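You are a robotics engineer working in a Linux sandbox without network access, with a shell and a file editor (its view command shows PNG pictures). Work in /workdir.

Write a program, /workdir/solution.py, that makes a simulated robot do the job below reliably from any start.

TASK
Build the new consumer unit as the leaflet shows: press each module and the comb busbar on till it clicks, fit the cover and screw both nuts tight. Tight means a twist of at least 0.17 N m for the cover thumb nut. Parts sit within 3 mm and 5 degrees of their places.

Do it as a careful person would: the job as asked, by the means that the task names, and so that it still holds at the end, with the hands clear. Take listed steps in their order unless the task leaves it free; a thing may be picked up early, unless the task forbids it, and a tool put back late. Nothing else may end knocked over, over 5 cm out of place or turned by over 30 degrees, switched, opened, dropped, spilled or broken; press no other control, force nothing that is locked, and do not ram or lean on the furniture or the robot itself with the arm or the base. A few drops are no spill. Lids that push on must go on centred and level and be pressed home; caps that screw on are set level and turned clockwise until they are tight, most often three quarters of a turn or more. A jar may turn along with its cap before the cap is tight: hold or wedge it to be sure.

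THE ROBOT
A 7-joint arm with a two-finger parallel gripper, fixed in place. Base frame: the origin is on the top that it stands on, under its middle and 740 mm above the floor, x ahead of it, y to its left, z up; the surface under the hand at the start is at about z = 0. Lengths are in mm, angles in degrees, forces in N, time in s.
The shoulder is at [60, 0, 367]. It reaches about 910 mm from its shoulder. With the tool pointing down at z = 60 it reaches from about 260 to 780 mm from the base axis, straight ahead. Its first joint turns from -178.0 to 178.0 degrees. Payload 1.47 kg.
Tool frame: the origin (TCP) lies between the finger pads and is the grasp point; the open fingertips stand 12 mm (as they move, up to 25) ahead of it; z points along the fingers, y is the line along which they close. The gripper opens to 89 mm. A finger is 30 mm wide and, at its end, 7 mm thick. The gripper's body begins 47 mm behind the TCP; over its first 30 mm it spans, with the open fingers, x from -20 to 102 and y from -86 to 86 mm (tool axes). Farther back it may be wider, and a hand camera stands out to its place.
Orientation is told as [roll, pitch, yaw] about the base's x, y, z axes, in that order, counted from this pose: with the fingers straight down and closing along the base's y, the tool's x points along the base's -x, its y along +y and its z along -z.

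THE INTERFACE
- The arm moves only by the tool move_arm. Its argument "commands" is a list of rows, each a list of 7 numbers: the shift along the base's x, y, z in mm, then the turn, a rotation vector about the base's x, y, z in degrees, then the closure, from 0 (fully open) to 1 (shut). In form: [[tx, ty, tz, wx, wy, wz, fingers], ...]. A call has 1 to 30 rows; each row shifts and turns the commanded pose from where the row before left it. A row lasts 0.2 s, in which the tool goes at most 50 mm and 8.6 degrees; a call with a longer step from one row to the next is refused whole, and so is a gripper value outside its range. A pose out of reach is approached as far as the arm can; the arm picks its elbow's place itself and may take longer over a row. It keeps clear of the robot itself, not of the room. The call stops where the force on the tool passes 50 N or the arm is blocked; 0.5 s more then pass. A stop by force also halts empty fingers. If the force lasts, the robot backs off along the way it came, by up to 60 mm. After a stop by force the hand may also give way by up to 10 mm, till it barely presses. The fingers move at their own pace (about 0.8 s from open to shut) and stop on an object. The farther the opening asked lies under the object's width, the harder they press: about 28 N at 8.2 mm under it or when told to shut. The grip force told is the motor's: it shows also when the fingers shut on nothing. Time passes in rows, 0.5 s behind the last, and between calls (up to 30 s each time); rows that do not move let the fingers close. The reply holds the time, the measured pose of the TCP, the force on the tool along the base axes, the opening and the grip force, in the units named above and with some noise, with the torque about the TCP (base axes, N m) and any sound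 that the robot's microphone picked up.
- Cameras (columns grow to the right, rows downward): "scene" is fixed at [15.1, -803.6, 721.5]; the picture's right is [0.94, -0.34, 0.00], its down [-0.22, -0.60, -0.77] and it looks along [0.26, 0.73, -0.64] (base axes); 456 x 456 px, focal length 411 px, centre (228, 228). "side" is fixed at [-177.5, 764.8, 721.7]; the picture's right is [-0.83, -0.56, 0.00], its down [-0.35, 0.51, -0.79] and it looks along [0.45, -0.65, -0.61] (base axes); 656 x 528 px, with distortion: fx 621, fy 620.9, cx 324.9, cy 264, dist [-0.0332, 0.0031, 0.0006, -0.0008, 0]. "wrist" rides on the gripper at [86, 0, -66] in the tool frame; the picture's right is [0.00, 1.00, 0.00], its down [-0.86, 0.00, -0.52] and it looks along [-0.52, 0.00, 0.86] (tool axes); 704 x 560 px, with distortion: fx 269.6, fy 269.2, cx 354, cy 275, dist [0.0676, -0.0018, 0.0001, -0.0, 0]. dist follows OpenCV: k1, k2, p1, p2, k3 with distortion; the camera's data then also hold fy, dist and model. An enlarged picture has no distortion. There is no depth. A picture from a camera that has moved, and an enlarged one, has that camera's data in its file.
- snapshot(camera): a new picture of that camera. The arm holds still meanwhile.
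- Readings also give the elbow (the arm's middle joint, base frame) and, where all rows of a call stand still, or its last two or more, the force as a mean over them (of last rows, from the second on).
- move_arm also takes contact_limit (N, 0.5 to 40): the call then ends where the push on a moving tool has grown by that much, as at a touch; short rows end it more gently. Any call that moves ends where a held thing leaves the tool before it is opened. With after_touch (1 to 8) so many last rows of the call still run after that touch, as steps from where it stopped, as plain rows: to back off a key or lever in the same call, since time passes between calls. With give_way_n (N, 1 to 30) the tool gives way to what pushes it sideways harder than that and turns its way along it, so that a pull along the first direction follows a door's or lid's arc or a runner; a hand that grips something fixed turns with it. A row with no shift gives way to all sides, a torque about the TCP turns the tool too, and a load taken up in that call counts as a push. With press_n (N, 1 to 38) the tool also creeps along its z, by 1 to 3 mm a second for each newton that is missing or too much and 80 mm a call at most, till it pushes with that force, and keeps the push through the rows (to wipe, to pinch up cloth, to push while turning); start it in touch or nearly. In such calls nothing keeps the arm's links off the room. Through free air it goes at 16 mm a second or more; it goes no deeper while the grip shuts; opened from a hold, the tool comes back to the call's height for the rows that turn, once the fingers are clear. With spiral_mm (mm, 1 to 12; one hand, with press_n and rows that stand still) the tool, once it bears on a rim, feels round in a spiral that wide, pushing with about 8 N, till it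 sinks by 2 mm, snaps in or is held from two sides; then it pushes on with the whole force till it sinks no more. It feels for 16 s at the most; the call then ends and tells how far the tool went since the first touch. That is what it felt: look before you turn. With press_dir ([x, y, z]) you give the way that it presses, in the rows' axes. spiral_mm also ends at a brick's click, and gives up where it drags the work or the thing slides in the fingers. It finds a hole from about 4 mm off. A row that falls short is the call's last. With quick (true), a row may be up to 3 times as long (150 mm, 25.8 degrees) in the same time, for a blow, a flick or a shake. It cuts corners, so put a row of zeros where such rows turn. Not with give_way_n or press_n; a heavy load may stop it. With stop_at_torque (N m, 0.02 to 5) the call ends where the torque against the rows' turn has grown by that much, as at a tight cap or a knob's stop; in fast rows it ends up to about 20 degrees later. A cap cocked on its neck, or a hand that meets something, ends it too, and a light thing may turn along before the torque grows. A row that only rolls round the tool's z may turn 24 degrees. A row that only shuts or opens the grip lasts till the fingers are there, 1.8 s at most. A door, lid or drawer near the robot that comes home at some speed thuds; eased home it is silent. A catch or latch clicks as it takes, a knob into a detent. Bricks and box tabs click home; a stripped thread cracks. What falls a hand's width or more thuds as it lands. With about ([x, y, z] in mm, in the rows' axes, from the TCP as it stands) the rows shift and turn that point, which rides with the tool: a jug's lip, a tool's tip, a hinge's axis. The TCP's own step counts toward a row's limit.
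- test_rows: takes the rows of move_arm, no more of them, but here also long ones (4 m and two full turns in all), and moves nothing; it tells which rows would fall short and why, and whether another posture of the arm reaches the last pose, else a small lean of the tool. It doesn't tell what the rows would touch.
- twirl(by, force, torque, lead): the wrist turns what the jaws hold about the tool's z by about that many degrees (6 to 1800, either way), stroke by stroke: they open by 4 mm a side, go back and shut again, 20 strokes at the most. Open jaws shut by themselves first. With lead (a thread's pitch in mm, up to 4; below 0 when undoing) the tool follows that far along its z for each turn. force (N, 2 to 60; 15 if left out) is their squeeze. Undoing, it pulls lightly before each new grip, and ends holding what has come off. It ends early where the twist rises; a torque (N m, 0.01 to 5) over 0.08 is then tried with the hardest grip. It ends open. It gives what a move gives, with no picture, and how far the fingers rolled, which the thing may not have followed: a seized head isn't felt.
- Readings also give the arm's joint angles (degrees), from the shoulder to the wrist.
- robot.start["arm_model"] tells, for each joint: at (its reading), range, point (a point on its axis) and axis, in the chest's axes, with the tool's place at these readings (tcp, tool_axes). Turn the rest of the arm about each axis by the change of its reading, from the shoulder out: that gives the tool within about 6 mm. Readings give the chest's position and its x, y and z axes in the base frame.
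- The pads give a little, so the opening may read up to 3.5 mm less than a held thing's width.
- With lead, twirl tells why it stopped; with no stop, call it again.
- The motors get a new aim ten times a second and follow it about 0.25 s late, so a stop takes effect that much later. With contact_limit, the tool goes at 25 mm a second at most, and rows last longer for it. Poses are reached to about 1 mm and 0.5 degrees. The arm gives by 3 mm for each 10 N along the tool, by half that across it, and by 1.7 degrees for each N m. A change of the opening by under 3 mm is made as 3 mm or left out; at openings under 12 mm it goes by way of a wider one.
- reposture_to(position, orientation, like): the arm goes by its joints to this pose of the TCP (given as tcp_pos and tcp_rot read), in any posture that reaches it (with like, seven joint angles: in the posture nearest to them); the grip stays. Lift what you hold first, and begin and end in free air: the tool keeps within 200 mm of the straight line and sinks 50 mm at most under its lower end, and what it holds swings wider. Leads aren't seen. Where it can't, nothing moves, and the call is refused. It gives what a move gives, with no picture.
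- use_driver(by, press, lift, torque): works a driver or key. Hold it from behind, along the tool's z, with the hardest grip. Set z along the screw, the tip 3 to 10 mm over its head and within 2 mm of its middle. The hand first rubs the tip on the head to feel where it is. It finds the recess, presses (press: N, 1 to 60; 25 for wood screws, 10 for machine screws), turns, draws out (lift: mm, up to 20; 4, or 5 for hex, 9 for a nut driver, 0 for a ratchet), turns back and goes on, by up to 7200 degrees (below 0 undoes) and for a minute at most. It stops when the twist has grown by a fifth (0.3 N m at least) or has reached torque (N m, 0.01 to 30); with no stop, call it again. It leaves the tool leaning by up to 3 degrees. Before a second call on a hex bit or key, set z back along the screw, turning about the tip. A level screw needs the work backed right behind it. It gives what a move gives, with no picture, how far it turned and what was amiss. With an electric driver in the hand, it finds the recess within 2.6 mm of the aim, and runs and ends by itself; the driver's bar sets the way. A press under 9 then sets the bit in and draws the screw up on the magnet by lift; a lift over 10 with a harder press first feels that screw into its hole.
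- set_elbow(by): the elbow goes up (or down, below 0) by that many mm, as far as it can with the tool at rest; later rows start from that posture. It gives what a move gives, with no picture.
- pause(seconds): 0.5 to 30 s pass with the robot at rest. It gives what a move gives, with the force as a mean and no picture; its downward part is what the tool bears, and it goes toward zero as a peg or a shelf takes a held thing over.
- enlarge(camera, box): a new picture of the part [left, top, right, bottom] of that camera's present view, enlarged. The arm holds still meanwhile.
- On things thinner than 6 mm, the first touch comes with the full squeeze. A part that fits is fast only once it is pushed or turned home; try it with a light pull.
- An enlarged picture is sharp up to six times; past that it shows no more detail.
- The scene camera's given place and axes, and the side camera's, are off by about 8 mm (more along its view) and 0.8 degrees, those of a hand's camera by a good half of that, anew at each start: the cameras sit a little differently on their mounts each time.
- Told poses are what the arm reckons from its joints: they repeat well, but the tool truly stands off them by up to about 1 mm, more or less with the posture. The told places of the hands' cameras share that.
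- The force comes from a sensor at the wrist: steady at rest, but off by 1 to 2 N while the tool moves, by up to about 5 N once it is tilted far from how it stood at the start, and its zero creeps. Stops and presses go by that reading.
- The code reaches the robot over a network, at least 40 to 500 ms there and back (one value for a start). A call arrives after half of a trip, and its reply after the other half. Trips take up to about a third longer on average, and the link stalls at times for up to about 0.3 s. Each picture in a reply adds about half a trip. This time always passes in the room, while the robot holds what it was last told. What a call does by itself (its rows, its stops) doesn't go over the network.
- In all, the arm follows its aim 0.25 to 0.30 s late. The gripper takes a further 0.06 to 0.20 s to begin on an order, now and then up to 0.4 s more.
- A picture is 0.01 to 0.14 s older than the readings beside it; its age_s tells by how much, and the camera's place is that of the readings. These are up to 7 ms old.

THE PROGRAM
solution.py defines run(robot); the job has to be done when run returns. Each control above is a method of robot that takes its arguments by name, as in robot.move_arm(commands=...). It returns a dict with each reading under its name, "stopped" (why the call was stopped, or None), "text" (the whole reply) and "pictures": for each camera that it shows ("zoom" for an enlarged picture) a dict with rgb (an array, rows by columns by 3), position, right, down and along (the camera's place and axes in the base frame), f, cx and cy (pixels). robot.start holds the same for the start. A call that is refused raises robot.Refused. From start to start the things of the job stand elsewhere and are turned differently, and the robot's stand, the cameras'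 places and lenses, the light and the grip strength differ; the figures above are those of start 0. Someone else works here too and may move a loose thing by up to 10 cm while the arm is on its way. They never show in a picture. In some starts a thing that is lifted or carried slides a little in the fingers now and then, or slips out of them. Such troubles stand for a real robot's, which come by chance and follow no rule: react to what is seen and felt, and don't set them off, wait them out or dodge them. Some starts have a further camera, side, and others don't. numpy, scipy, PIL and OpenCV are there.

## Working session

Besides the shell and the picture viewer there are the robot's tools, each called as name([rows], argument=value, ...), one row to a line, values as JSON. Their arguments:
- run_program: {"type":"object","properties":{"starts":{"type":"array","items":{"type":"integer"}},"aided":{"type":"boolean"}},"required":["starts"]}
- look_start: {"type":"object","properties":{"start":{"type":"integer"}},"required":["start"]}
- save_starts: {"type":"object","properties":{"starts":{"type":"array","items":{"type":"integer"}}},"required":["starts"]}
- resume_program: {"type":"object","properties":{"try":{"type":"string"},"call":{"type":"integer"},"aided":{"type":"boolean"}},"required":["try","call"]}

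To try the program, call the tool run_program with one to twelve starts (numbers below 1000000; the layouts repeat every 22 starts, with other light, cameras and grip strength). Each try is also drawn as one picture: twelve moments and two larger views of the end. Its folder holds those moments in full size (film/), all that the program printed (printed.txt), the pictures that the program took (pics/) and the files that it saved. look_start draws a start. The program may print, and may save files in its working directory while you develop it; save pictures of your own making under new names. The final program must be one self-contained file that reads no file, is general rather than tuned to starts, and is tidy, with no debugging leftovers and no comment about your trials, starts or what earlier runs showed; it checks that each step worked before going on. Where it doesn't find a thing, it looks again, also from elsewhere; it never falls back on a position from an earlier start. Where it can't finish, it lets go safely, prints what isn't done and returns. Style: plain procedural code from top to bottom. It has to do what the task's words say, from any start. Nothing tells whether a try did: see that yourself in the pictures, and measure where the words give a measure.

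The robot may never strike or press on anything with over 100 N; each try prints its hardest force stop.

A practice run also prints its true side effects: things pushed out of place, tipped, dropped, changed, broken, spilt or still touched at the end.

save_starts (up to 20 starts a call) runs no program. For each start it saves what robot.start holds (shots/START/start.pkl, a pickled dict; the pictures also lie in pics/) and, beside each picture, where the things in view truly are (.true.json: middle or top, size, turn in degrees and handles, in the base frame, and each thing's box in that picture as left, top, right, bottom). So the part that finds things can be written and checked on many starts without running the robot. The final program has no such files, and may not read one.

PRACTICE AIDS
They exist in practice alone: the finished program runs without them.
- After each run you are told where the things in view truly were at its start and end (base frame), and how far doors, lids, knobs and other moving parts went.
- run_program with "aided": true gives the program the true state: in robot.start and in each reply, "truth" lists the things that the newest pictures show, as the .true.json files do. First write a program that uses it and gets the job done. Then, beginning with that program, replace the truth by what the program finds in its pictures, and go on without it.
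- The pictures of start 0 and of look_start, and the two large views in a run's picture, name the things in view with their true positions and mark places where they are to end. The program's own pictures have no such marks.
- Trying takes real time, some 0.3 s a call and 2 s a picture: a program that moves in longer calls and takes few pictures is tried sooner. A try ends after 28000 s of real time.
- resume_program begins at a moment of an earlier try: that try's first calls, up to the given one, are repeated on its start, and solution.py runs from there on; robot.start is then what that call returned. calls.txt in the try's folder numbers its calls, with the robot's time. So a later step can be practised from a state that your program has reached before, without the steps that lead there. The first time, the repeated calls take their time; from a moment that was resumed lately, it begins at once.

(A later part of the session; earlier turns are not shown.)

```bash
cd /workdir && cat src/e_plan.py
```

```text
# ---------------------------------------------------------------- the arm and its paths

JOINT_POINTS = np.array([[60, 0, 367], [60, 0, 367], [60, 0, 660], [112.5, 0, 660],
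                         [35, 0, 1002.5], [35, 0, 1002.5], [-41, 0, 1099.5]])
JOINT_LIMITS = np.array([[-171, -112, -171, 1, -173, -91, -169], [171, 114, 171, 179.5, 173, 174, 169]])
# The wrist as usual, flipped either way, and flipped with the elbow aside, which reaches nearest to the robot.
SEEDS = np.array([[0, 5, 0, 115, 0, 60, 0], [0, 5, 0, 115, 140, -60, 0], [0, 5, 0, 115, -140, -60, 0],
                  [-60, 17, 65, 150, 145, -35, 0], [60, 17, -65, 150, -145, -35, 0]])
TOOL_AT_ZERO = pose(rot(z=180), (-41, 0, 1249.3))
CAMERA_ON_TOOL = pose(rot(z=90) @ rot(x=-31.13), (86.41, 0, -66.13))
DOWN = turn(y=180)
TRAVEL_HEIGHT = 120


def arm(joints):
    """Tool poses, joint points and joint axes for rows of joint angles."""
    T, points, axes = np.tile(np.eye(4), (len(joints), 1, 1)), [], []
    for i, point in enumerate(JOINT_POINTS):
        axis = np.eye(3)[2 - i % 2]
        points.append(T[:, :3, :3] @ point + T[:, :3, 3])
        axes.append(T[:, :3, :3] @ axis)
        T[:, :3, :3] = T[:, :3, :3] @ Rotation.from_rotvec(joints[:, i, None] * axis, degrees=True).as_matrix()
        T[:, :3, 3] = points[-1] - T[:, :3, :3] @ point
    return T @ TOOL_AT_ZERO, np.stack(points, 1), np.stack(axes, 1)


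def solve(tools, seeds):
    """Joint angles that reach the tool poses, and what each posture costs; inf if it fails. The elbow leans aside as in the seeds."""
    joints, ease = np.array(seeds, float), np.ones((len(seeds), 7))
    lean = np.sin(np.radians(joints[:, 1:3])).prod(1)
    ease[:, 2] = 0.05 + 4 * np.abs(lean)
    for _ in range(35):
        T, points, axes = arm(joints)
        sin, cos = np.sin(np.radians(joints[:, 1:3])), np.cos(np.radians(joints[:, 1:3]))
        twist = Rotation.from_matrix(tools[:, :3, :3] @ T[:, :3, :3].transpose(0, 2, 1)).as_rotvec()
        error = np.c_[tools[:, :3, 3] - T[:, :3, 3], 200 * twist, 100 * (lean - sin.prod(1))]
        leaning = np.pad(100 * cos * sin[:, ::-1], ((0, 0), (1, 4)))[..., None]
        J = np.concatenate([np.cross(axes, T[:, None, :3, 3] - points), 200 * axes, leaning], 2) * ease[..., None]
        step = np.degrees(J @ np.linalg.solve(J.transpose(0, 2, 1) @ J + 50 * np.eye(7), error[..., None]))[..., 0] * ease
        joints += step * np.minimum(1, 25 / np.abs(step).max(1, keepdims=True).clip(1e-9))
        joints[:, :6], joints[:, 6] = joints[:, :6].clip(*JOINT_LIMITS[:, :6]), (joints[:, 6] + 180) % 360 - 180
    off_column = np.linalg.norm(points[:, 4, :2] - JOINT_POINTS[0, :2], axis=1) - 150
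    margin = np.c_[np.minimum(joints - JOINT_LIMITS[0], JOINT_LIMITS[1] - joints), off_column / 2].clip(-1)
    cost = (joints[:, 4] / 110) ** 2 + np.exp(-margin / 8).sum(1) + np.exp(-np.abs(joints[:, 5]) / 10) + 4 * np.abs(lean)
    return joints, np.where((np.linalg.norm(error[:, :6], axis=1) < 0.5) & (margin.min(1) >= 0), cost, np.inf)


def postures(tools):
    """The best elbow-up posture for each tool pose, and its cost. Postures that have led to trouble cost more."""
    wrist = tools[:, :3, 3] - 240 * tools[:, :3, 2] - JOINT_POINTS[0]
    facing = np.degrees(np.arctan2(wrist[:, 1], wrist[:, 0]))[:, None] * np.eye(7)[0]
    joints, cost = solve(np.tile(tools, (len(SEEDS), 1, 1)), (facing + SEEDS[:, None]).reshape(-1, 7))
    cost += sum(0.8 * np.exp(-(span(joints, tried['posture']) / 20) ** 2) for tried in state['shunned'])
    best = cost.reshape(len(SEEDS), -1).argmin(0) * len(tools) + np.arange(len(tools))
    return joints[best], cost[best]


def lowest(shape, poses):
    return (poses[..., 2, :3] @ corners(shape).T).min(-1) + poses[..., 2, 3]


def link_gaps(joints):
    """How far the forearm and the wrist's housings keep off everything in these postures."""
    _, points, axes = arm(joints)
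    centres = [points[:, 3] + share * (points[:, 4] - points[:, 3]) for share in (0, 0.35, 0.7)]
    centres += [points[:, 5] + side * axes[:, 5] for side in (-30, 30)] + [points[:, 6] - back * axes[:, 6] for back in (50, 100)]
    gaps = clearance(box(45, 45, 45)[None], [shift(*point) for point in np.vstack(centres)], obstacles(things['column']))
    return np.minimum(gaps.reshape(len(centres), -1), np.array(centres)[:, :, 2] - 45).min(0)


def span(a, b):
    """How far apart two postures are; the joints near the hand count for less."""
    return np.abs((b - a) * (1, 1, 1, 1, 0.6, 0.6, 0.3)).max(-1)


def ease(path, part, clear):
    """Cut a laden way into short, and so slow, legs, and bend it to keep the part low and well inside the bench's edges."""
    def strain(stops):
        joints = np.vstack([np.linspace(a, b, 5) for a, b in zip(stops, stops[1:])])
        poses = arm(joints)[0] @ part['in_hand']
        load = lowest(part['solid'], poses).clip(TRAVEL_HEIGHT + 10) / 100 + 8 * np.exp(-bench_margin(poses[:, :3, 3]) / 120)
        return (load[1:] + load[:-1]) @ np.linalg.norm(np.diff(np.c_[poses[:, :3, 3], 2 * joints], axis=0), axis=1) ** 1.3

    path = np.vstack([path[0]] + [np.linspace(a, b, 2 + int(span(a, b) / 25))[1:] for a, b in zip(path, path[1:])])
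    random = np.random.default_rng(0)
    for k in list(range(1, len(path) - 1)) * 120:
        trial = path[k - 1:k + 2].copy()
        trial[1] += random.random() ** 2 * (trial.mean(0) - trial[1] + random.normal(0, (5, 5, 0, 8, 8, 8, 8)))
        trial[1] = trial[1].clip(*JOINT_LIMITS)
        if strain(trial) < strain(path[k - 1:k + 2]) and clear(*trial[:2]) and clear(*trial[1:]):
            path[k] = trial[1]
    return path


def route(start, goal, gap, part=None):
    """Postures that lead from one posture to another, above the bench's things and around the tall ones."""
    bodies = [(hand_shape(gap), np.eye(4))] + ([(part['solid'], part['in_hand'])] if part else [])

    def gaps(joints):
        tools = arm(joints)[0]
        heights = np.min([lowest(shape, tools @ T) for shape, T in bodies], 0) - TRAVEL_HEIGHT + 35
        rooms = np.min([clearance(shape, tools @ T, obstacles(part)) for shape, T in bodies], 0)
        return np.c_[heights, rooms, link_gaps(joints) + 8]

    def clear(a, b):
        joints = np.linspace(a, b, int(span(a, b) / 2.5) + 2)
        near_ends = [end - 3 + 0.1 * np.abs(joints - q).max(1, keepdims=True) for end, q in zip(ends, (start, goal))]
        return (gaps(joints) > np.minimum(*near_ends).clip(None, 20)).all()

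    ends, random = gaps(np.array([start, goal])), np.random.default_rng()
    trees, path = [[[start]], [[goal]]], [start, goal] if clear(start, goal) else None
    for n in range(800):
        if path:
            break
        stray = min(2, 0.3 + n / 80) * random.normal((0, -5, 0, 0, 0, 0, 0), (15, 15, 0, 18, 20, 20, 30))
        aim = (start + random.random(7) * (goal - start) + stray).clip(*JOINT_LIMITS)
        branch = min(trees[n % 2], key=lambda way: span(way[-1], aim))
        tip = branch[-1] + (aim - branch[-1]) * min(1, 30 / span(branch[-1], aim))
        if clear(branch[-1], tip):
            trees[n % 2].append(branch + [tip])
            rest = min(trees[1 - n % 2], key=lambda way: span(way[-1], tip))
            if clear(tip, rest[-1]):
                path = (branch + [tip] + rest[::-1])[::1 - 2 * (n % 2)]
    if path is None:
        raise RuntimeError('there is no clear way for the arm')
    stops = [0]
    while stops[-1] < len(path) - 1:
        stops.append(next(k for k in range(len(path) - 1, stops[-1], -1) if k == stops[-1] + 1 or clear(path[stops[-1]], path[k])))
    path = [path[k] for k in stops]
    return (ease(path, part, clear) if part else path)[1:]


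# ---------------------------------------------------------------- grips and carries

def make_grips(part, zones):
    """The ways to grip a part. A zone is the box between the pads, its turn, the axis along which they close, and their offsets.

    Each grip has the tool's pose in the part's frame, the width gripped, and a cost that falls with the area held.
    """
    found = []
    for index, (zone, frame, axis, sideways) in enumerate(zones):
        ends, across = zone[:6].reshape(2, 3), np.eye(3)[axis]
        width = np.ptp(ends[:, axis])
        patch = np.array(list(itertools.product(*[[0] if k == axis else np.linspace(-0.46, 0.46, 12) for k in range(3)])))
        patch = apply(frame, ends.mean(0) + patch * np.ptp(ends, axis=0))
        first = np.array([0, 0, -1.0] if axis < 2 else [1.0, 0, 0])
        base = frame @ pose(np.c_[np.cross(across, first), across, first], ends.mean(0))
        for flip, lean, depth, aside in itertools.product((0, 180), range(0, 360, 15), (-4, -1.5, 1, 3, 5, 7.5, 12, 17), sideways):
            T = base @ turn(z=flip) @ turn(y=lean) @ shift(aside, 0, depth - fingertip(width))
            on_pad = apply(inv(T), patch) - (0, 0, fingertip(width))
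            held = (np.abs(on_pad[:, 0]) < 14) & (on_pad[:, 2] < -0.5) & (on_pad[:, 2] > -35)
            area = held.mean() * np.prod(np.ptp(ends, axis=0)) / width
            if area > 35:
                lever = np.linalg.norm(patch[held].mean(0) - bounds(part['shape']).mean(0))
                found.append((T, width, index, 150 / area + abs(on_pad[held, 0].mean()) / 25 + lever / 60))
    grips = dict(zip(('tool', 'width', 'zone', 'cost'), map(np.array, zip(*found))))
    free = np.zeros(len(found), bool)
    for width in set(grips['width']):
        some = grips['width'] == width
        free[some] = clearance(hand_shape(width + 4), grips['tool'][some], [dict(part, pose=np.eye(4))], 3.0) > 1.6
    return chosen_grips(grips, free)


def chosen_grips(grips, chosen):
    return {key: values[chosen] for key, values in grips.items()}


def prepare(name, seats, stages, lean, seating_zones, other_zones):
    """Give a part its seats in the unit's frame, the stops on the way down to them, and its grips.

    It is seated with a grip on a seating zone, in which the tool leans by the given angle at most.
    """
    part, grips = things[name], make_grips(things[name], seating_zones + other_zones)
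    part.update(seats=seats, stages=stages, lean=lean, grips=dict(grips, seating=grips['zone'] < len(seating_zones)))


def prepare_parts():
    for name, (x, ways, colour) in MODULES.items():
        half, offsets = 9 * ways - 0.2, (-8.5, 0, 8.5)
        nose, flanks = (box(half, 22.5, (47, 65.8)), turn(), 1, offsets), (box(half, 22.5, (25, 65.8)), turn(), 0, offsets)
        shoulders = [(box(half, (24 * s, 43 * s), (0, 45.9)), turn(), 2, offsets) for s in (-1, 1)]
        prepare(name, [shift(x, 0, 29.1)], [(2, 14), (0.2, 8)] if colour else [(2, 26), (0, 8)], 8, [nose], [flanks] + shoulders)
    offsets = (-14, -10, -5, 0, 5, 10, 14)
    tab = (box(7.8, (-15.6, 3.9), (13, 22.3)), turn(), 0, offsets)
    others = [(box(7.8, (-24.4, 1.1), (7, 11)), turn(x=-28.7), 1, offsets), (box(7.8, (-15.6, 5.75), (8.3, 12.7)), turn(), 1, offsets),
              (box(7.8, (-15.6, -5.75), (8.3, 22.3)), turn(), 0, offsets), (box(7.8, 3, (0, 22.3)), turn(), 2, (0,))]
    prepare('busbar', [shift(18, -34.9, 66.7)], [(0, 30), (0, 12)], 20, [tab], others)
    prepare('cover', [shift(z=25.8)], [(0, 45), (0, 18)], 50, [(box(20, (38.1, 53.8), (67, 81.2)), turn(), 1, (0,))], [])
    for name, x in NUTS.items():
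        centred = [(box(8, 12.5, (11, 20.2)), turn(z=yaw), 1, (0,)) for yaw in range(0, 180, 30)]
        aside = [(box(8, 12.5, (7.6, 20.2)), turn(z=yaw), 1, (-12, -7, 7, 12)) for yaw in range(0, 180, 30)]
        prepare(name, [shift(x, 0, 92.4) @ turn(z=yaw) for yaw in range(0, 360, 30)], [(0, 30), (0, 14)], 8, centred, aside)


def grip_costs(tools, widths, others):
    """What the tool poses cost for their lean, their tightness and being like earlier tries; inf where the hand doesn't fit."""
    costs = np.where(tools[:, 2, 2] < -0.2, (np.degrees(np.arccos(np.clip(-tools[:, 2, 2], -1, 1))) / 50) ** 2, np.inf)
    for T in (tried['tool'] for tried in state['shunned']):
        turned = 2 - tools[:, :3, 2] @ T[:3, 2] - np.abs(tools[:, :3, 1] @ T[:3, 1])
        costs += 0.8 * np.exp(-(np.linalg.norm(tools[:, :3, 3] - T[:3, 3], axis=1) / 40) ** 2 - turned / 0.1)
    for width, slack in itertools.product(set(widths), (0, 8)):
        hand, some = hand_shape(width + slack), np.flatnonzero((widths == width) & np.isfinite(costs))
        height = lowest(hand, tools[some])
        costs[some] += np.where(height > 1.2, 0.5 / height.clip(1), np.inf)
        some = some[height > 1.2]
        room = clearance(hand, tools[some], others, 12.0)
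        costs[some] += np.where(room > 1.2, 1.5 / room.clip(1), np.inf)
    return costs


def ways_out(T, joints, grip, width, part):
    """Paths from the tool pose T up to free air: a bare one for the open hand, with its gap, and a laden one."""
    resting, others = dict(part, pose=T @ inv(grip)), obstacles(part)
    outward = np.r_[T[:2, 3] - JOINT_POINTS[0, :2], 0]
    up, back = np.array([0, 0, 1.0]), -T[:3, 2]
    easy = up + 0.7 * unit(outward) * np.sign(450 - np.linalg.norm(outward))
    bends = [(20 * up, up), (20 * up, back), (20 * up, easy), (5 * up, back)]
    bends += [(rot(z=yaw) @ (25, 0, 8), easy) for yaw in range(0, 360, 45)]
    rise = TRAVEL_HEIGHT - min(lowest(hand_shape(width), T), lowest(part['solid'], resting['pose']))
    ways = {'posture': joints, 'tool': T}
    for corner, direction in bends:
        if direction[2] < 0.4 or (corner[:2].any() and 'bare' not in ways):
            continue
        hover = corner + direction / direction[2] * max(rise - corner[2], 25)
        tools = np.array([shift(*step) @ T for step in np.vstack([np.linspace(0, corner, 3), np.linspace(corner, hover, 14)[1:]])])
        load = clearance(part['solid'], tools @ inv(grip), others, 3.0)
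        laden = 'laden' not in ways and load.min() > min(1, load[0]) - 1.5 and clearance(hand_shape(width), tools, others, 3.0).min() > 1.2
        gaps = [gap for gap in (width + 20, width + 13, width + 8) if 'bare' not in ways and gap < 88
                and clearance(hand_shape(gap), tools, others, 9.0).min() > (1.2 if gap < width + 9 else 4)
                and clearance(hand_shape(gap), tools, [resting], 3.0).min() > 1 and lowest(hand_shape(gap), T) > 1]
        if gaps or laden:
            path, cost = solve(tools, np.tile(joints, (len(tools), 1)))
            smooth = np.abs(np.diff(path, axis=0)).max() < 15 and np.ptp(path[:, 4]) < 60
            if np.isfinite(cost).all() and smooth and link_gaps(path).min() > 12:
                way = {'corner': shift(*corner), 'hover': shift(*hover), 'joints': path[-1]}
                ways.update({'bare': way, 'gap': gaps[0]} if gaps else {}, **{'laden': way} if laden else {})
        if 'bare' in ways and 'laden' in ways:
            return ways
    return None


def plan_carry(part, grips, targets):
    """Choose one of the grips and one of the target poses for a part, with the ways to take it and to set it down."""
    others, held = obstacles(part), state['held'] is part
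    if not held and len(grips['tool']):
        grips = dict(grips, cost=grips['cost'] + grip_costs(part['pose'] @ grips['tool'], grips['width'], others))
        grips = chosen_grips(grips, np.isfinite(grips['cost']))
    if not len(grips['tool']) or not targets:
        return None
    starts, effort = (state['joints'][None], 0) if held else postures(part['pose'] @ grips['tool'])
    tools = (np.array([T for T, _ in targets])[:, None] @ grips['tool']).reshape(-1, 4, 4)
    target_of, grip_of = np.divmod(np.arange(len(tools)), len(grips['tool']))
    rough = (np.array([cost for _, cost in targets])[:, None] + grips['cost'] + effort).ravel()
    rank = rough + np.where(tools[:, 2, 2] < -0.2, 2 + 2 * tools[:, 2, 2], np.inf)
    order, picks = np.argsort(rank)[:min(6000, np.isfinite(rank).sum())], {}
    for first in range(0, len(order), 300):
        batch = order[first:first + 300]
        total = rough[batch] + grip_costs(tools[batch], grips['width'][grip_of[batch]], others)
        batch, total = batch[np.isfinite(total)], total[np.isfinite(total)]
        if not len(batch):
            continue
        joints, effort = postures(tools[batch])
        total += effort + np.abs(joints - starts[grip_of[batch]]).max(1) / 400
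        if part['name'] in NUTS:
            total += np.abs(joints[:, 6] - 80) / 60  # from here the wrist has room for its strokes
        for k in np.argsort(total)[:min(40, np.isfinite(total).sum())]:
            i = grip_of[batch[k]]
            grip, width = grips['tool'][i], grips['width'][i]
            if i not in picks:
                picks[i] = held or ways_out(part['pose'] @ grip, starts[i], grip, width, part)
            place = picks[i] and ways_out(tools[batch[k]], joints[k], grip, width, part)
            if place:
                return {'grip': grip, 'width': width, 'seating': grips['seating'][i], 'pick': picks[i], 'place': place,
                        'target': targets[target_of[batch[k]]][0]}
    return None


def spot_costs(part, points):
    """What places on the bench cost for being cramped, awkward to reach, near its edge or near earlier tries."""
    reach, size = np.linalg.norm(points[:, :2] - JOINT_POINTS[0, :2], axis=1), size_of(part) / 2
    room = clearance(box(1, 1, (0, 150))[None], [shift(*point) for point in points], obstacles(part), 300.0) - size
    costs = 50 / room.clip(15, 90) + (15 - room).clip(0) / 10 + 130 / (bench_margin(points) - size).clip(20, 250) + np.abs(reach - 440) / 300
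    for tried in state['shunned']:
        costs += 0.8 * np.exp(-(np.linalg.norm(points[:, :2] - tried['tool'][:2, 3], axis=1) / 70) ** 2)
    return costs, (room > 15) & (reach > 290) & (reach < 600) & (bench_margin(points) > size + 40)


def free_spots(part):
    """Places on the bench with room around them, within easy reach, and their costs; the best few."""
    points = np.stack(np.meshgrid(np.arange(-600, 700, 30), np.arange(-700, 700, 30), [0]), 3).reshape(-1, 3)
    costs, free = spot_costs(part, points)
    costs = np.where(free, costs + np.linalg.norm(points - middle(part), axis=1) / 600, np.inf)
    spots = []
    while len(spots) < 4 and np.isfinite(costs).any():
        spots.append((points[costs.argmin()], costs.min()))
        costs[np.linalg.norm(points - spots[-1][0], axis=1) < 80] = np.inf
    return spots


def plan_aside(part, grips):
    """A carry that leaves a part on a free spot of the bench: upright if it can be, else with its top away from the robot."""
    spots = free_spots(part)
    for rest in sorted(part['rests'], key=lambda T: -round(T[2, 2], 1)):
        if lowest(part['shape'], rest) < 1:
            targets = [(shift(*point) @ turn(z=yaw) @ rest, cost) for point, cost in spots for yaw in range(0, 360, 30)]
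            plan = plan_carry(part, grips, [(T, cost - T[:2, 2] @ unit(T[:2, 3] - JOINT_POINTS[0, :2])) for T, cost in targets])
            if plan:
                return dict(plan, kind='aside')
    return None


def plan_slide(part):
    """A way to draw a part that can't be gripped where it lies along the bench, with the fingertips on its top."""
    T, centre, touches = part['pose'], middle(part), []
    tops = np.vstack([points[:16] for paint, _, points in top_view(part, T)[0] if paint == part['paint']])
    for top, yaw, lean in itertools.product(tops, range(0, 360, 30), range(-60, 61, 20)):
        tool = shift(*top + (0, 0, 2.5)) @ turn(z=yaw) @ DOWN @ turn(y=lean) @ shift(15 * np.sign(lean), 0, -fingertip(8))
        touches.append((inv(T) @ tool, 0.0, False, 4 * np.linalg.norm((top - centre)[:2]) / size_of(part)))
    grips = dict(zip(('tool', 'width', 'seating', 'cost'), map(np.array, zip(*touches))))
    grips = chosen_grips(grips, clearance(hand_shape(20), grips['tool'], [dict(part, pose=np.eye(4))], 3.0) > 1.2)
    steps = np.array([rot(z=yaw) @ (50, 0, 0) for yaw in range(0, 360, 15)])
    gaps = clearance(part['solid'], [shift(*share * step) @ T for step in steps for share in np.linspace(0, 1, 6)], obstacles(part), 2.0)
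    clear = (gaps.reshape(-1, 6).min(1) > gaps[0] - 1) & (bench_margin(centre + steps) > bench_margin(centre).clip(None, 60))
    costs = 5 * spot_costs(part, (centre + steps) * (1, 1, 0))[0]
    plan = plan_carry(part, grips, [(shift(*step) @ T, cost) for step, cost in zip(steps[clear], costs[clear])])
    return plan and dict(plan, kind='slide')


def held_grip(part):
    return {'tool': inv(part['in_hand'])[None], 'width': np.array([part['width']]), 'seating': np.array([part['seating']]), 'cost': np.zeros(1)}


def plan_step(part):
    """The carry that takes a part to its seat; failing that, one that leaves it better placed on the bench."""
    grips = held_grip(part) if state['held'] is part else part['grips']
    seating = grips['seating'] & (grips['tool'][:, 2, 2] < -np.cos(np.radians(part['lean'])))
    plan = plan_carry(part, chosen_grips(grips, seating), [(things['unit']['pose'] @ T, 0) for T in part['seats']])
    plan = dict(plan, kind='seat') if plan else plan_aside(part, grips)
    if plan is None and not state['held'] and lowest(part['solid'], part['pose']) < 4:
        plan = plan_slide(part)
    if plan is None:
        raise LookupError('there is no way to move it')
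    return plan


def viewpoints(thing, count):
    """Postures that show a thing well from differing sides, in the order in which to visit them."""
    centre, distance, tools = middle(thing), 220 + 0.3 * size_of(thing), []
    for yaw, slope, far in itertools.product(range(0, 360, 30), (0, 20, 40), (1, 1.3)):
        camera = turn(z=yaw) @ turn(x=180 - slope) @ shift(z=-distance * far)
        tools.append(shift(*centre) @ camera @ inv(CAMERA_ON_TOOL))
    tools, hand = np.array(tools), hand_shape(88)
    tools = tools[(lowest(hand, tools) > TRAVEL_HEIGHT) & (clearance(hand, tools, obstacles()) > 30)]
    joints, costs = postures(tools)
    eyes, marks = (tools @ CAMERA_ON_TOOL)[:, :3, 3], apply(thing['pose'], corners(np.r_[bounds(thing['shape']).ravel()][None]))
    marks = centre + 0.7 * (marks - centre)
    hidden = [np.mean(trace(scenery(thing), eye, unit(marks - eye))[0] < np.linalg.norm(marks - eye, axis=1) - 25) for eye in eyes]
    rays = unit(eyes - centre)
    costs += 4 * np.array(hidden) + np.linalg.norm(eyes - centre, axis=1) / distance + 2 * (1 - rays[:, 2])
    costs[(link_gaps(joints) < 20) | (joints[:, 3] > 170)] = np.inf
    chosen, last = [], state['joints']
    while len(chosen) < count and np.isfinite(costs).any():
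        k = np.argmin(costs + np.abs(joints - last).max(1) / 300)
        chosen.append(joints[k])
        last = joints[k]
        costs += 2 * np.exp(-(np.linalg.norm(rays - rays[k], axis=1) / 0.4) ** 2) + 0.7 * np.exp(-((joints[:, 6] - last[6]) / 50) ** 2)
    return chosen
```

```bash
cd /workdir && cat src/h_job.py src/z_dev.py show.sh
```

```text
# ---------------------------------------------------------------- handling the parts

def find_nearby(robot, part, least):
    """Search for a part where it is thought to be: in two close views, and in two wider ones if those leave doubt."""
    views = []
    for joints, margin in zip(viewpoints(part, 4), (60, 60, 130, 130)):
        travel(robot, joints)
        views.append(look(robot, around(part, margin)))
        if len(views) == 2 and find(part, views, PLAIN, middle(part), 200):
            return True
    return find(part, views, least, middle(part), 220, fallen=True)


def locate(robot, part):
    """Find a part's exact pose; where it isn't as last seen, look over the whole bench, each time from elsewhere."""
    last = part['pose']
    if last is not None and find_nearby(robot, part, SURE):
        return
    for radius, least in ((440, SURE), (330, 0.9 * SURE), (520, 0.8 * SURE)):
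        part['pose'] = None
        take_stock(survey(robot, radius))
        if part['pose'] is not None and find_nearby(robot, part, least):
            return
    part['pose'] = last
    if last is None or not find_nearby(robot, part, 0.8 * SURE):
        raise LookupError("it can't be found")


def reach(robot, T, limit=8):
    """Move the tool to T with care. Gives how far short of it a touch, or the arm's reach, ended the move."""
    reply = glide(robot, T, contact_limit=limit)
    short = apart(T, state['tool'])[0]
    log('reach', reply['stopped'] or ('SHORT' if short > 3 else None), short)
    check_hold()
    return short if reply['stopped'] or short > 3 else 0.0


def approach(robot, ways, kind):
    """Go to the upper end of the bare or the laden way, and give that way."""
    state['tried'] = ways
    travel(robot, ways[kind]['joints'])
    return ways[kind]


def leave(robot, way):
    """Take the way out from where the tool is."""
    start = state['tool']
    for step, speed in ((way['corner'], 40), (way['hover'], 100)):
        glide(robot, step @ start, speed)
        check_hold()


def see_in_hand(part, view):
    """Fit the held part in a view: close to how it was gripped, unless it has plainly slid or turned between the pads."""
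    tool, pads = state['tool'], shift(z=fingertip(state['gap']) - 10)

    def fitted(nudge, slack):
        trial = dict(part, pose=tool @ pads @ nudge @ inv(pads) @ part['gripped'])
        return fit(trial, [view], scenery(part), slack, (3, 2.5, 2, 1.5, 1, 0.8, 0.8), tool[:3, :3])[:2]

    T, edges = fitted(np.eye(4), (1.5, 0.5, 1.5, 0.4, 0.5, 0.4))
    slid = apart(T, tool @ part['gripped'])[0] > 2.5
    if slid or edges < 0.75:
        nudges = [shift(z=z) @ turn(y=lean) for z in (-3, 0, 6) for lean in (-10, -5, 0, 5, 10)]
        moved, most = max((fitted(nudge, (3, 0.5, 3, 1, 4, 1)) for nudge in nudges), key=lambda found: found[1])
        log('loose', edges, most)
        if slid or most > max(edges + 0.15, 0.4):
            T, part['gripped'] = moved, inv(tool) @ moved
    log('in hand', edges, part, inv(tool) @ T)
    part.update(pose=T, in_hand=inv(tool) @ T)


def check_grip(part, plan, view):
    """Raise if the held part no longer sits in the fingers as the plan needs it to."""
    see_in_hand(part, view)
    distance, angle = apart(plan['grip'], inv(part['in_hand']))
    if distance > 2.5 or angle > 3:
        raise RuntimeError('it has moved in the fingers')


def go_down(robot, part, plan):
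    """Bring the open fingers to a part as planned, after a last look at it."""
    ways, planned = plan['pick'], part['pose']
    set_gap(robot, ways['gap'])
    way = approach(robot, ways, 'bare')
    sure, T = judge(part, planned, [look(robot, around(part, 25))], scenery(part), 4)
    log('hover', part, T, sure, apart(planned, T))
    if sure < 0.7 * SURE or apart(planned, T)[0] > 6:
        raise RuntimeError("it isn't where it was")
    part['pose'], T = T, T @ plan['grip']
    settle(robot, way['hover'] @ T, 0.6)
    start = state['tool']
    if reach(robot, way['corner'] @ T) > 3 or reach(robot, T) > 3:
        glide(robot, start, 60)
        raise RuntimeError("the fingers didn't get down to it")
    settle(robot, T, 0.6)


def take(robot, part, plan):
    """Grip a part as planned and lift it."""
    go_down(robot, part, plan)
    in_hand = inv(state['tool']) @ part['pose']
    part.update(gripped=in_hand, in_hand=in_hand, width=plan['width'], seating=plan['seating'])
    set_gap(robot, plan['width'] - 10)
    log('grip', state['gap'], DEV['reply']['grip_force'], DEV['reply']['force'])
    if not -4.5 < state['gap'] - plan['width'] < 2.5:
        let_go(robot, plan['pick'])
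        raise RuntimeError("the fingers didn't close on it as they should")
    state['held'] = part
    leave(robot, plan['pick']['laden'])


def let_go(robot, ways):
    state['held'] = None
    set_gap(robot, ways['gap'])
    leave(robot, ways['bare'])


def put_down(robot, part, plan):
    """Stand the held part on the bench."""
    way = approach(robot, plan['place'], 'laden')
    check_grip(part, plan, look(robot, around(part, 15)))
    T = plan['target'] @ inv(part['in_hand'])
    settle(robot, way['hover'] @ T, 0.6)
    start = state['tool']
    if reach(robot, way['corner'] @ T) > 3 or reach(robot, shift(z=-4) @ T, 4) > 8:
        glide(robot, start, 60)
        raise RuntimeError('it met something on its way down to the bench')
    log('put', part['pose'][2, 3] - plan['target'][2, 3])
    let_go(robot, plan['place'])


def slide(robot, part, plan):
    """Draw a part along the bench under the fingertips."""
    go_down(robot, part, plan)
    if reach(robot, shift(z=-9) @ state['tool'], 3):
        step = (plan['target'] - part['pose'])[:3, 3]
        rows = [[0] * 6 + [state['closure']]] * 3 + [[*step / 12, 0, 0, 0, state['closure']]] * 12
        note(robot.move_arm(commands=np.array(rows).tolist(), press_n=8, press_dir=[0, 0, -1]))
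        log('slid', DEV['reply']['text'])
        part['pose'] = plan['target']
    leave(robot, plan['place']['bare'])


# ---------------------------------------------------------------- fitting the parts

def built_unit():
    """The unit and what is already fitted to it, as one thing."""
    fitted = [shifted(things[name]['shape'], things[name]['seat'][:3, 3]) for name in state['built'][1:]]
    return dict(things['unit'], shape=np.vstack([things['unit']['shape'], *fitted]))


def press(robot, force, strokes=np.zeros((6, 2)), **options):
    """Push down with a force, shifting by the strokes along and across the rail meanwhile."""
    rows = [[*things['unit']['pose'][:3, :2] @ stroke, 0, 0, 0, state['closure']] for stroke in strokes]
    note(robot.move_arm(commands=np.array(rows).tolist(), press_n=force, press_dir=[0, 0, -1], **options))
    log('press', force, options, DEV['reply']['force'], DEV['reply']['text'] if options else '')
    check_hold()


def height_over(part, seat):
    return part['pose'][2, 3] - seat[2, 3]


def line_up(robot, part, plan):
    """Lower the held part to just over its seat, steering by pictures that show both. Gives the seat as last seen."""
    part['seat'], built = inv(things['unit']['pose']) @ plan['target'], built_unit()
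    approach(robot, plan['place'], 'laden')
    for aside, height in part['stages'] + part['stages'][-1:]:
        target = dict(part, pose=built['pose'] @ part['seat'])
        view = look(robot, np.vstack([around(part, 15), around(target, 30)]))
        check_grip(part, plan, view)
        built['pose'], edges, _ = fit(built, [view], [part], (3, 3, 0.5, 0.05, 0.05, 0.5), (3, 2, 1.5, 1, 0.8))
        log('sight', edges, (inv(things['unit']['pose']) @ built['pose'])[:3, 3], 'off', inv(built['pose'] @ part['seat']) @ part['pose'])
        stage = built['pose'] @ shift(aside, 0, height) @ part['seat']
        rise = max(0, height_over(part, stage))
        settle(robot, shift(z=rise) @ stage @ inv(part['in_hand']))
        if rise > 2 and reach(robot, stage @ inv(part['in_hand'])) > 1.5:
            break
        log('lowered', (inv(stage) @ part['pose'])[:3, 3])
    return built['pose'] @ part['seat']


def set_on(robot, part, seat, highest):
    """Lower the held part till it bears on its seat. If it stays higher than that, it has met a rim: feel for the way in."""
    if height_over(part, seat) < 26:
        reach(robot, shift(z=-2 - height_over(part, seat)) @ state['tool'], 5)
    log('lowered', (inv(seat) @ part['pose'])[:3, 3])
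    if height_over(part, seat) > highest and height_over(part, seat) < 26:
        if part['name'] in MODULES:
            press(robot, 9, np.repeat([(-0.7, 0), (0, 0), (0.7, 0), (0, -1), (0, 1), (0, -1), (0, 0)], (2, 8, 2, 2, 4, 2, 2), 0))
        else:
            press(robot, 8, spiral_mm=3)
        log('at', (inv(seat) @ part['pose'])[:3, 3])
    if height_over(part, seat) > highest:
        raise RuntimeError('it caught on its way down to its seat')


def press_home(robot, part, seat):
    """Press a module or the busbar on, harder and harder, till it is heard to click."""
    set_on(robot, part, seat, 3.5)
    for force in (14, 22, 30, 37, 38):
        if 'snap' not in state['heard']:
            press(robot, force)
            log('at', (inv(seat) @ part['pose'])[:3, 3])
            if height_over(part, seat) > 2.5:
                break
    bottomed = height_over(part, seat) < 0
    press(robot, 3)
    if 'snap' not in state['heard']:
        if part['name'] == BLANK and bottomed:
            part['gripped'] = part['gripped'] @ turn(z=180)
        raise RuntimeError("it didn't click")


def screw_on(robot, part, seat):
    """Set a nut on its stud and turn it till the twist shows it to be tight. Each bout of strokes begins centred anew."""
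    set_on(robot, part, seat, 8.1)
    state['held'], start, turns = None, state['tool'], 0
    for _ in range(16):
        reply = note(robot.twirl(by=1080, force=15, torque=0.25, lead=PITCH))
        state['closure'], turns = 1 - state['gap'] / 88.7, turns + abs(reply['fingers rolled']) / 360
        log('twirl', (inv(seat) @ state['tool'] @ part['in_hand'])[:3, 3], reply['text'])
        if 'torque asked for' in (reply['stopped'] or ''):
            return
        set_gap(robot, part['width'] + 14)
        glide(robot, shift(z=-min(turns * PITCH, 6)) @ start, rest=2)
    raise RuntimeError("it doesn't come tight")


def check_seat(robot, part):
    """Raise unless pictures from two sides show the part on its seat."""
    part['pose'] = seat = things['unit']['pose'] @ part['seat']
    views = []
    for joints in viewpoints(part, 2):
        travel(robot, joints)
        views.append(look(robot, around(part, 30)))
    part['pose'], edges, _ = fit(part, views, scenery(part), (3,) * 6, (5, 4, 3, 2, 1.5, 1, 1))
    off = inv(things['unit']['pose']) @ part['pose'] - part['seat']
    log('seated', edges, inv(seat) @ part['pose'])
    if edges < 0.45 or (np.abs(off[:3, 3]) > (2.8, 2.8, 3.8)).any() or np.linalg.norm(off[:3, 2]) > np.radians(4):
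        raise RuntimeError("it doesn't sit in its place")
    part['pose'] = seat


def carry_once(robot, part):
    """Take a part to its seat and make it fast there, or else to a better place on the bench. Gives whether it is fitted."""
    if state['held']:
        see_in_hand(part, look(robot, around(part, 15)))
    else:
        locate(robot, part)
    plan = plan_step(part)
    log('plan', plan['kind'], plan['width'], plan['place']['gap'], plan['grip'][:3, 3], plan['grip'][:3, 2], plan['target'][:3, 3])
    if plan['kind'] == 'slide':
        slide(robot, part, plan)
        return False
    if not state['held']:
        take(robot, part, plan)
    if plan['kind'] == 'aside':
        put_down(robot, part, plan)
        state['shunned'].append(plan['place'])
        return False
    state['heard'] = ''
    seat = line_up(robot, part, plan)
    if part['name'] in NUTS:
        screw_on(robot, part, seat)
    elif part['name'] == 'cover':
        set_on(robot, part, seat, 1.8)
    else:
        press_home(robot, part, seat)
    let_go(robot, plan['place'])
    check_seat(robot, part)
    return True


def install(robot, part):
    """Fit a part. After a mishap begin anew from free air, and in another posture if that comes nearly as easy."""
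    state.update(shunned=[], tried={'posture': state['joints'], 'tool': state['tool']})
    patience = 20
    while patience > 0:
        patience -= 1
        try:
            if carry_once(robot, part):
                state['built'].append(part['name'])
                return
        except (RuntimeError, LookupError, robot.Refused) as trouble:
            print(f"{part['name']}: {trouble}")
            log('TROUBLE', part['name'], str(trouble))
            patience -= 6 * isinstance(trouble, LookupError)
            state['shunned'].append(state['tried'])
            lift(robot, TRAVEL_HEIGHT + 10)
            if state['held'] and state['gap'] < part['width'] - 5:
                state['held'] = None
    raise RuntimeError(f"the {part['name']} can't be fitted")


def put_away(robot, part):
    """Stand the held part on a free spot; failing that, lower it where it is till it rests, and let it go."""
    try:
        plan = plan_aside(part, held_grip(part))
        if plan:
            put_down(robot, part, plan)
    except (RuntimeError, robot.Refused) as trouble:
        print(f"{part['name']}: {trouble}")
    if state['held']:
        glide(robot, shift(z=-5 - lowest(part['solid'], part['pose'])) @ state['tool'], contact_limit=4)
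        state['held'] = None
        set_gap(robot, part['width'] + 10)


def run(robot):
    order = [*MODULES, 'busbar', 'cover', *NUTS]
    begin(robot)
    try:
        explore(robot)
        for name in order:
            log('=====', name)
            install(robot, things[name])
    except (RuntimeError, robot.Refused) as trouble:
        print(f"Stopped, since {trouble}. Not fitted: {', '.join(name for name in order if name not in state['built'])}.")
        if state['held']:
            put_away(robot, state['held'])
    lift(robot, 200)


import pickle, time, traceback
np.set_printoptions(precision=1, suppress=True, linewidth=200)
DEV = {'views': [], 'truth': [], 'tag': '', 't': 0, 'calls': 0, 'log': [], 'last': None}
_look, _note, _swing, _run = look, note, swing, run
def _fmt(x):
    if isinstance(x, (float, np.floating)): return '%.2f' % x
    if isinstance(x, tuple): x = np.array(x)
    if isinstance(x, np.ndarray) and x.shape == (4, 4): return '%s %s' % (x[:3, 3], rotvec(x[:3, :3]))
    return str(x).replace('\n', ' | ')
def log(*a):
    a = list(a)
    if a[0] == 'reach':
        if not a[1]: return
        a[1] = 'TOUCH' if 'force on the tool changed' in a[1] else a[1]
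    if a[0] == 'in hand':
        part, H = a[2:]; change = H @ inv(part['in_hand']); c = apply(part['in_hand'], bounds(part['shape']).mean(0))
        a[2:] = [apply(change, c) - c, rotvec(change[:3, :3])]
    elif len(a) > 2 and isinstance(a[1], dict):
        T = a[2]
        a[1:3] = [a[1]['name'][:8], None if T is None else '%s yaw %.0f up %s' % (middle(dict(a[1], pose=T)).round(1), heading(T), T[2, :3].round(1))]
    if a[0] == '=====': DEV['tag'] = a[1]
    DEV['log'].append('[%d v%d %.0fs] ' % (DEV['calls'], len(DEV['views']) - 1, DEV['t']) + ' '.join(_fmt(x) for x in a))
def look(robot, points=None):
    v = _look(robot, points)
    DEV['views'].append(dict(jpg=cv2.imencode('.jpg', v['image'].round().astype(np.uint8), [1, 95, cv2.IMWRITE_JPEG_SAMPLING_FACTOR, cv2.IMWRITE_JPEG_SAMPLING_FACTOR_444])[1], K=v['K'], told=v['told'], hand=v['hand'], tag=DEV['tag'], mount=state['mount'],
                             poses={n: t['pose'] for n, t in things.items()}, held=state['held'] and state['held']['name'], t=DEV['t'], tool=state['tool'], joints=state['joints'], gap=state['gap'], built=list(state['built']), truth=DEV.get('lasttruth'), call=DEV['calls']))
    return v
def swing(robot, joints):
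    _swing(robot, joints)
    if np.abs(joints - state['joints'])[[1, 3, 4, 5, 6]].max() > 15: log('swing off', joints.round(), state['joints'].round())
class Spy:
    def __init__(self, robot): self.r = robot
    def __getattr__(self, name):
        f = getattr(self.r, name)
        if name in ('start', 'Refused'): return f
        def call(**k):
            r = f(**k); DEV['calls'] += 1; DEV['t'] = r.get('time_s', DEV['t'])
            if 'truth' in r: DEV['lasttruth'] = r['truth']
            if name != 'enlarge': DEV['reply'] = r
            if len(DEV['views']) < 14: DEV['truth'] += r.get('truth', [])
            s = [l for l in r['text'].split('\n') if any(w in l.lower() for w in ('sound', 'thud', 'click', 'crack', 'heard'))]
            if s: log('SOUND', s)
            if r.get('stopped') and 'contact_limit' not in k: log('STOP', name, r['stopped'], r.get('tcp_pos'), r.get('finger_gap'))
            return r
        return call
def run(robot):
    t0 = time.process_time(); DEV['tag'] = 'survey'
    try:
        _run(Spy(robot))
    except Exception:
        print(traceback.format_exc()[-500:]); log(traceback.format_exc())
    finally:
        log('cpu', time.process_time() - t0, 'built', len(state['built']) - 1); print(DEV['log'][-1])
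        open('log.txt', 'w').write('\n'.join(DEV['log']) + '\n')
        pickle.dump(dict(views=DEV['views'], truth=DEV['truth'], state={k: v for k, v in state.items() if k != 'held'},
                         things={n: {k: v for k, v in t.items() if k != 'grips'} for n, t in things.items()}), open('o.pkl', 'wb'))
#!/bin/sh
# show.sh run [from-regex] : compact log
sed -n "/${2:-.}/,\$p" runs/$1*/log.txt | sed 's/| joint angles.*chest axes: [^|]*//; s/time_s.*| force/force/; s/stopped in row \([0-9]*\): the force on the tool changed[^[]*/TOUCH /; s/  */ /g' | cut -c1-${3:-300}
```

```bash
cd /workdir
./show.sh 029_start190 "===== earth" 220 | head -120
```

```text
[139 v30 352s] ===== earth leakage breaker
[144 v32 362s] find earth le [ 405.6 -513.9 17.8] yaw 17 up [1. 0. 0.] 0.82
[144 v32 362s] plan aside 45.00 65.00 [13.1 0. 68.7] [-1. 0. -0.3] [ 60.1 -489.9 0. ]
[147 v33 373s] hover earth le [ 406.1 -513.9 17.8] yaw 65 up [1. 0. 0.] 0.71 [0.4 0.2]
[151 v33 384s] grip 44.70 26.30 [-0.9, 0.0, 1.2]
[158 v34 395s] in hand 0.83 [-0.4 -0.1 -0.3] [ 0.1 0.1 -0.2]
[163 v34 406s] reach TOUCH 4.75
[163 v34 406s] put 0.81
[170 v36 417s] find earth le [ 59. -489.9 37.2] yaw -30 up [-0. -0. 1.] 0.86
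[170 v36 417s] plan seat 45.00 65.00 [ 8.5 0. 72.2] [ 0. 0. -1.] [259.5 -14.6 29. ]
[173 v37 427s] hover earth le [ 58.9 -489.8 37.1] yaw -30 up [-0. -0. 1.] 0.75 [0.2 0.1]
[176 v37 437s] grip 45.20 25.50 [-0.6, -0.5, 0.3]
[178 v37 440s] STOP move_arm stopped in row 5: the held thing left the tool; the commanded pose is now the measured one [66.4, -494.2, 161.7] 35.60
[178 v37 440s] TROUBLE earth leakage breaker it slipped out of the fingers
[183 v39 448s] find earth le [ 92.8 -509.7 17.8] yaw 172 up [-1. 0. -0.] 0.85
[183 v39 448s] plan aside 45.00 65.00 [-19.3 0. 75.7] [ 0.7 0. -0.7] [ 179.9 -579.9 0. ]
[186 v40 456s] hover earth le [ 93.2 -509.6 17.9] yaw 179 up [-1. -0. -0.] 0.84 [0.5 0.1]
[194 v40 472s] grip 45.20 24.90 [-0.5, -0.3, 1.0]
[203 v41 485s] in hand 0.91 [ 0.6 -0.2 -0.2] [-0.2 0. 0.1]
[208 v41 497s] reach TOUCH 4.65
[208 v41 497s] put 0.45
[215 v43 510s] find earth le [ 179.2 -581.1 37.1] yaw 30 up [-0. -0. 1.] 0.83
[215 v43 510s] plan seat 45.00 65.00 [ 8.5 0. 72.2] [ 0. 0. -1.] [259.5 -14.6 29. ]
[218 v44 522s] hover earth le [ 179.5 -581.3 37.2] yaw 30 up [-0. -0. 1.] 0.90 [0.3 0. ]
[227 v44 539s] grip 44.70 24.70 [-0.8, 0.6, 1.3]
[239 v45 559s] loose 0.92 0.95
[239 v45 559s] in hand 0.92 [-1.9 -0. 3. ] [ 0.1 -3.2 -0. ]
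[239 v45 559s] TROUBLE earth leakage breaker it has moved in the fingers
[241 v46 563s] in hand 0.95 [ 0.2 -0.1 0.2] [ 0.1 -0. -0. ]
[241 v46 563s] plan seat 45.00 65.00 [ 8.8 0.2 74.9] [-0.1 0. -1. ] [259.5 -14.6 29. ]
[257 v46 592s] STOP reposture_to the held thing left the tool; the commanded pose is now the measured one [260.3, -23.4, 195.1] 35.60
[257 v46 592s] TROUBLE earth leakage breaker it slipped out of the fingers
[265 v48 606s] find earth le None 0.00
[269 v50 613s] find earth le [466.2 33.1 42.9] yaw 88 up [ 0. 1. -0.] 0.15
[269 v50 613s] fallen earth le [248.8 -82.7 77.2] yaw -60 up [-0. 1. 0.] 0.45
[287 v58 672s] find leaflet [ 508. -190.3 133.2] yaw -91 up [-0. 0.9 0.5] 0.86
[287 v58 672s] find cover [431.5 293. 40.8] yaw 115 up [-0. 0. 1.] 0.74
[287 v58 672s] find earth le [ 80.7 661.3 36.4] yaw 91 up [ 0. -0.7 -0.7] 0.24
[287 v58 672s] find purple b [ 214.8 -272.4 45.1] yaw -87 up [-0. 0. 1.] 0.62
[287 v58 672s] find blue bre [169.3 140.7 45.1] yaw -79 up [-0. 0. 1.] 0.61
[287 v58 672s] find orange b [ 222.6 -425.6 45.1] yaw -87 up [0. 0. 1.] 0.67
[287 v58 672s] find yellow b [141.4 292.3 45.2] yaw -80 up [-0. -0. 1.] 0.52
[287 v58 672s] find green br [ 217.3 -317. 44.9] yaw -87 up [-0. 0. 1.] 0.64
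[287 v58 672s] find blanking [374.5 39.1 32.9] yaw 167 up [-0. 0. 1.] 0.63
[287 v58 672s] find busbar [ 349.2 -300.9 19.1] yaw -92 up [ 0. -0. 1.] 0.73
[287 v58 672s] find left nut [ 384.6 -414.8 10.1] yaw -135 up [-0. 0. 1.] 0.76
[287 v58 672s] find right nu [ 39.8 -364.9 10.1] yaw 157 up [ 0. -0. 1.] 0.70
[303 v66 722s] find leaflet [ 508.1 -190.1 133.3] yaw -91 up [0. 0.9 0.5] 0.81
[303 v66 722s] find cover [431.6 293.7 40.7] yaw 115 up [-0. 0. 1.] 0.71
[303 v66 722s] find earth le [-66.9 628.3 36.4] yaw 93 up [ 0. -0.7 -0.7] 0.16
[303 v66 722s] find purple b [ 215.1 -272.8 45.1] yaw -87 up [0. 0. 1.] 0.67
[303 v66 722s] find blue bre [169.2 140.5 45. ] yaw -79 up [0. 0. 1.] 0.66
[303 v66 722s] find orange b [ 223.3 -426.3 45. ] yaw -87 up [0. 0. 1.] 0.60
[303 v66 722s] find yellow b [141.3 291.9 45. ] yaw -80 up [-0. 0. 1.] 0.55
[303 v66 722s] find green br [ 217.3 -317.5 45. ] yaw -87 up [-0. 0. 1.] 0.64
[303 v66 722s] find blanking [375.1 39.5 32.9] yaw 167 up [-0. -0. 1.] 0.86
[303 v66 722s] find busbar [ 349.6 -301.1 19.1] yaw -92 up [ 0. -0. 1.] 0.69
[303 v66 722s] find left nut [ 385.1 -414.5 10.1] yaw -150 up [0. 0. 1.] 0.75
[303 v66 722s] find right nu [ 40.1 -364.9 10.1] yaw 158 up [0. 0. 1.] 0.70
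[319 v74 773s] find leaflet [ 508. -190.1 132.7] yaw -91 up [-0. 0.9 0.5] 0.81
[319 v74 773s] find cover [431.9 293.1 40.9] yaw 115 up [-0. 0. 1.] 0.72
[319 v74 773s] find earth le [-127.6 374. 42.9] yaw -40 up [0. 1. 0.] 0.16
[319 v74 773s] find purple b [ 214.8 -272.6 45.1] yaw -87 up [0. 0. 1.] 0.62
[319 v74 773s] find blue bre [169.1 140.6 45.1] yaw -79 up [-0. 0. 1.] 0.45
[319 v74 773s] find orange b [ 222.5 -425. 45. ] yaw -87 up [-0. 0. 1.] 0.69
[319 v74 773s] find yellow b [141.5 291.6 45.1] yaw -79 up [-0. 0. 1.] 0.54
[319 v74 773s] find green br [ 217.2 -316.5 45. ] yaw -87 up [-0. 0. 1.] 0.59
[319 v74 773s] find blanking [374.9 39.2 32.9] yaw -14 up [-0. -0. 1.] 0.54
[319 v74 773s] find busbar [ 349.1 -300.3 19.1] yaw -92 up [ 0. -0. 1.] 0.70
[319 v74 773s] find left nut [ 384.6 -414.7 10. ] yaw -165 up [0. 0. 1.] 0.79
[319 v74 773s] find right nu [ 39.8 -364.9 10.1] yaw 158 up [0. 0. 1.] 0.67
[324 v76 814s] find earth le None 0.00
[328 v78 821s] find earth le None 0.00
[328 v78 821s] fallen earth le [ 281.8 -108.1 77.5] yaw -170 up [-0.2 0.7 -0.6] 0.53
[328 v78 821s] plan aside 45.90 65.90 [-17.4 50.9 22.9] [ 0.7 -0.7 0. ] [131.4 408. 17.8]
[331 v79 856s] hover earth le [ 284.1 -109. 77.6] yaw -164 up [-0.2 0.7 -0.6] 0.23 [5.2 5.6]
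[331 v79 856s] TROUBLE earth leakage breaker it isn't where it was
[336 v81 866s] find earth le [ 282.9 -115. 77.5] yaw -175 up [-0.2 0.7 -0.6] 0.38
[340 v83 876s] find earth le [281.8 -93.7 77.4] yaw -168 up [-0.2 0.7 -0.6] 0.46
[340 v83 876s] fallen earth le [279. -99.4 73.9] yaw -168 up [-0.3 0.7 -0.7] 0.51
[340 v83 876s] plan aside 45.90 65.90 [-17.1 53.2 22.9] [ 0.9 -0.5 0. ] [131.4 408. 17.8]
[343 v84 911s] hover earth le [281.9 -93.5 77.4] yaw -169 up [-0.2 0.7 -0.6] 0.26 [0.5 1.1]
[343 v84 911s] TROUBLE earth leakage breaker it isn't where it was
[348 v86 920s] find earth le [286.4 -95.6 77.4] yaw 176 up [-0.2 0.7 -0.6] 0.48
[352 v88 933s] find earth le [273.4 -93.3 77.4] yaw 179 up [-0.2 0.7 -0.6] 0.39
[352 v88 933s] fallen earth le [291.6 -36.6 78.8] yaw 177 up [-0.1 1. 0.1] 0.38
[369 v96 989s] find leaflet [ 507.8 -190.3 132.8] yaw -91 up [-0. 0.9 0.5] 0.85
[369 v96 989s] find cover [431.5 292.6 41.1] yaw 115 up [-0. 0. 1.] 0.71
[369 v96 989s] find earth le [ 80.5 661.6 36.4] yaw 89 up [ 0. -0.7 -0.7] 0.24
[369 v96 989s] find purple b [ 214.8 -272.6 45.1] yaw -87 up [-0. 0. 1.] 0.62
[369 v96 989s] find blue bre [169.3 140.9 45.1] yaw -79 up [-0. 0. 1.] 0.62
[369 v96 989s] find orange b [ 222.6 -425.5 45. ] yaw -87 up [0. 0. 1.] 0.68
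[369 v96 989s] find yellow b [141.3 292.2 45.1] yaw -80 up [-0. -0. 1.] 0.48
[369 v96 989s] find green br [ 217.3 -317. 45. ] yaw -87 up [-0. 0. 1.] 0.64
[369 v96 989s] find blanking [374.8 38.6 32.9] yaw 167 up [0. 0. 1.] 0.60
[369 v96 989s] find busbar [ 349.1 -300.9 19. ] yaw -92 up [ 0. -0. 1.] 0.74
[369 v96 989s] find left nut [ 384.5 -414.8 10. ] yaw -150 up [0. 0. 1.] 0.77
[369 v96 989s] find right nu [ 39.8 -365.2 10.1] yaw 158 up [0. 0. 1.] 0.68
[385 v104 1039s] find leaflet [ 508.2 -190.2 132.9] yaw -91 up [0. 0.9 0.5] 0.81
[385 v104 1039s] find cover [431.6 293.7 40.8] yaw 115 up [-0. 0. 1.] 0.74
[385 v104 1039s] find earth le [-120.1 -735.2 42.9] yaw 8 up [-0. 1. -0.] 0.21
[385 v104 1039s] find purple b [ 215.1 -272.9 45. ] yaw -87 up [0. 0. 1.] 0.64
[385 v104 1039s] find blue bre [169.1 140.6 45. ] yaw -79 up [0. 0. 1.] 0.65
[385 v104 1039s] find orange b [ 223.1 -426.2 45.1] yaw -87 up [0. 0. 1.] 0.60
[385 v104 1039s] find yellow b [141.2 291.8 45. ] yaw -80 up [-0. 0. 1.] 0.57
[385 v104 1039s] find green br [ 217.2 -317.5 45. ] yaw -87 up [-0. 0. 1.] 0.64
[385 v104 1039s] find blanking [375. 39.1 32.9] yaw -14 up [0. 0. 1.] 0.85
[385 v104 1039s] find busbar [ 349.7 -301. 19.1] yaw -92 up [-0. -0. 1.] 0.73
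[385 v104 1039s] find left nut [ 384.9 -414.8 10. ] yaw -150 up [0. 0. 1.] 0.77
[385 v104 1039s] find right nu [ 40.4 -365. 10.1] yaw 157 up [0. 0. 1.] 0.69
[401 v112 1090s] find leaflet [ 508.1 -190.2 132.7] yaw -91 up [-0. 0.9 0.5] 0.82
[401 v112 1090s] find cover [431.7 293.1 41.1] yaw 115 up [-0. 0. 1.] 0.72
[401 v112 1090s] find earth le [-128.4 375.2 42.9] yaw -39 up [0. 1. 0.] 0.16
[401 v112 1090s] find purple b [ 214.9 -272.7 45. ] yaw -87 up [0. 0. 1.] 0.62
[401 v112 1090s] find blue bre [169.4 138. 45. ] yaw -75 up [ 0. -0. 1.] 0.44
[401 v112 1090s] find orange b [ 222.7 -425.2 45. ] yaw -87 up [-0. 0. 1.] 0.68
[401 v112 1090s] find yellow b [141.2 291.7 45.1] yaw -79 up [-0. -0. 1.] 0.53
[401 v112 1090s] find green br [ 217.3 -316.9 45. ] yaw -87 up [-0. 0. 1.] 0.61
[401 v112 1090s] find blanking [375. 39. 32.9] yaw -14 up [-0. -0. 1.] 0.55
[401 v112 1090s] find busbar [ 349.2 -300.7 19.1] yaw -92 up [ 0. -0. 1.] 0.71
```

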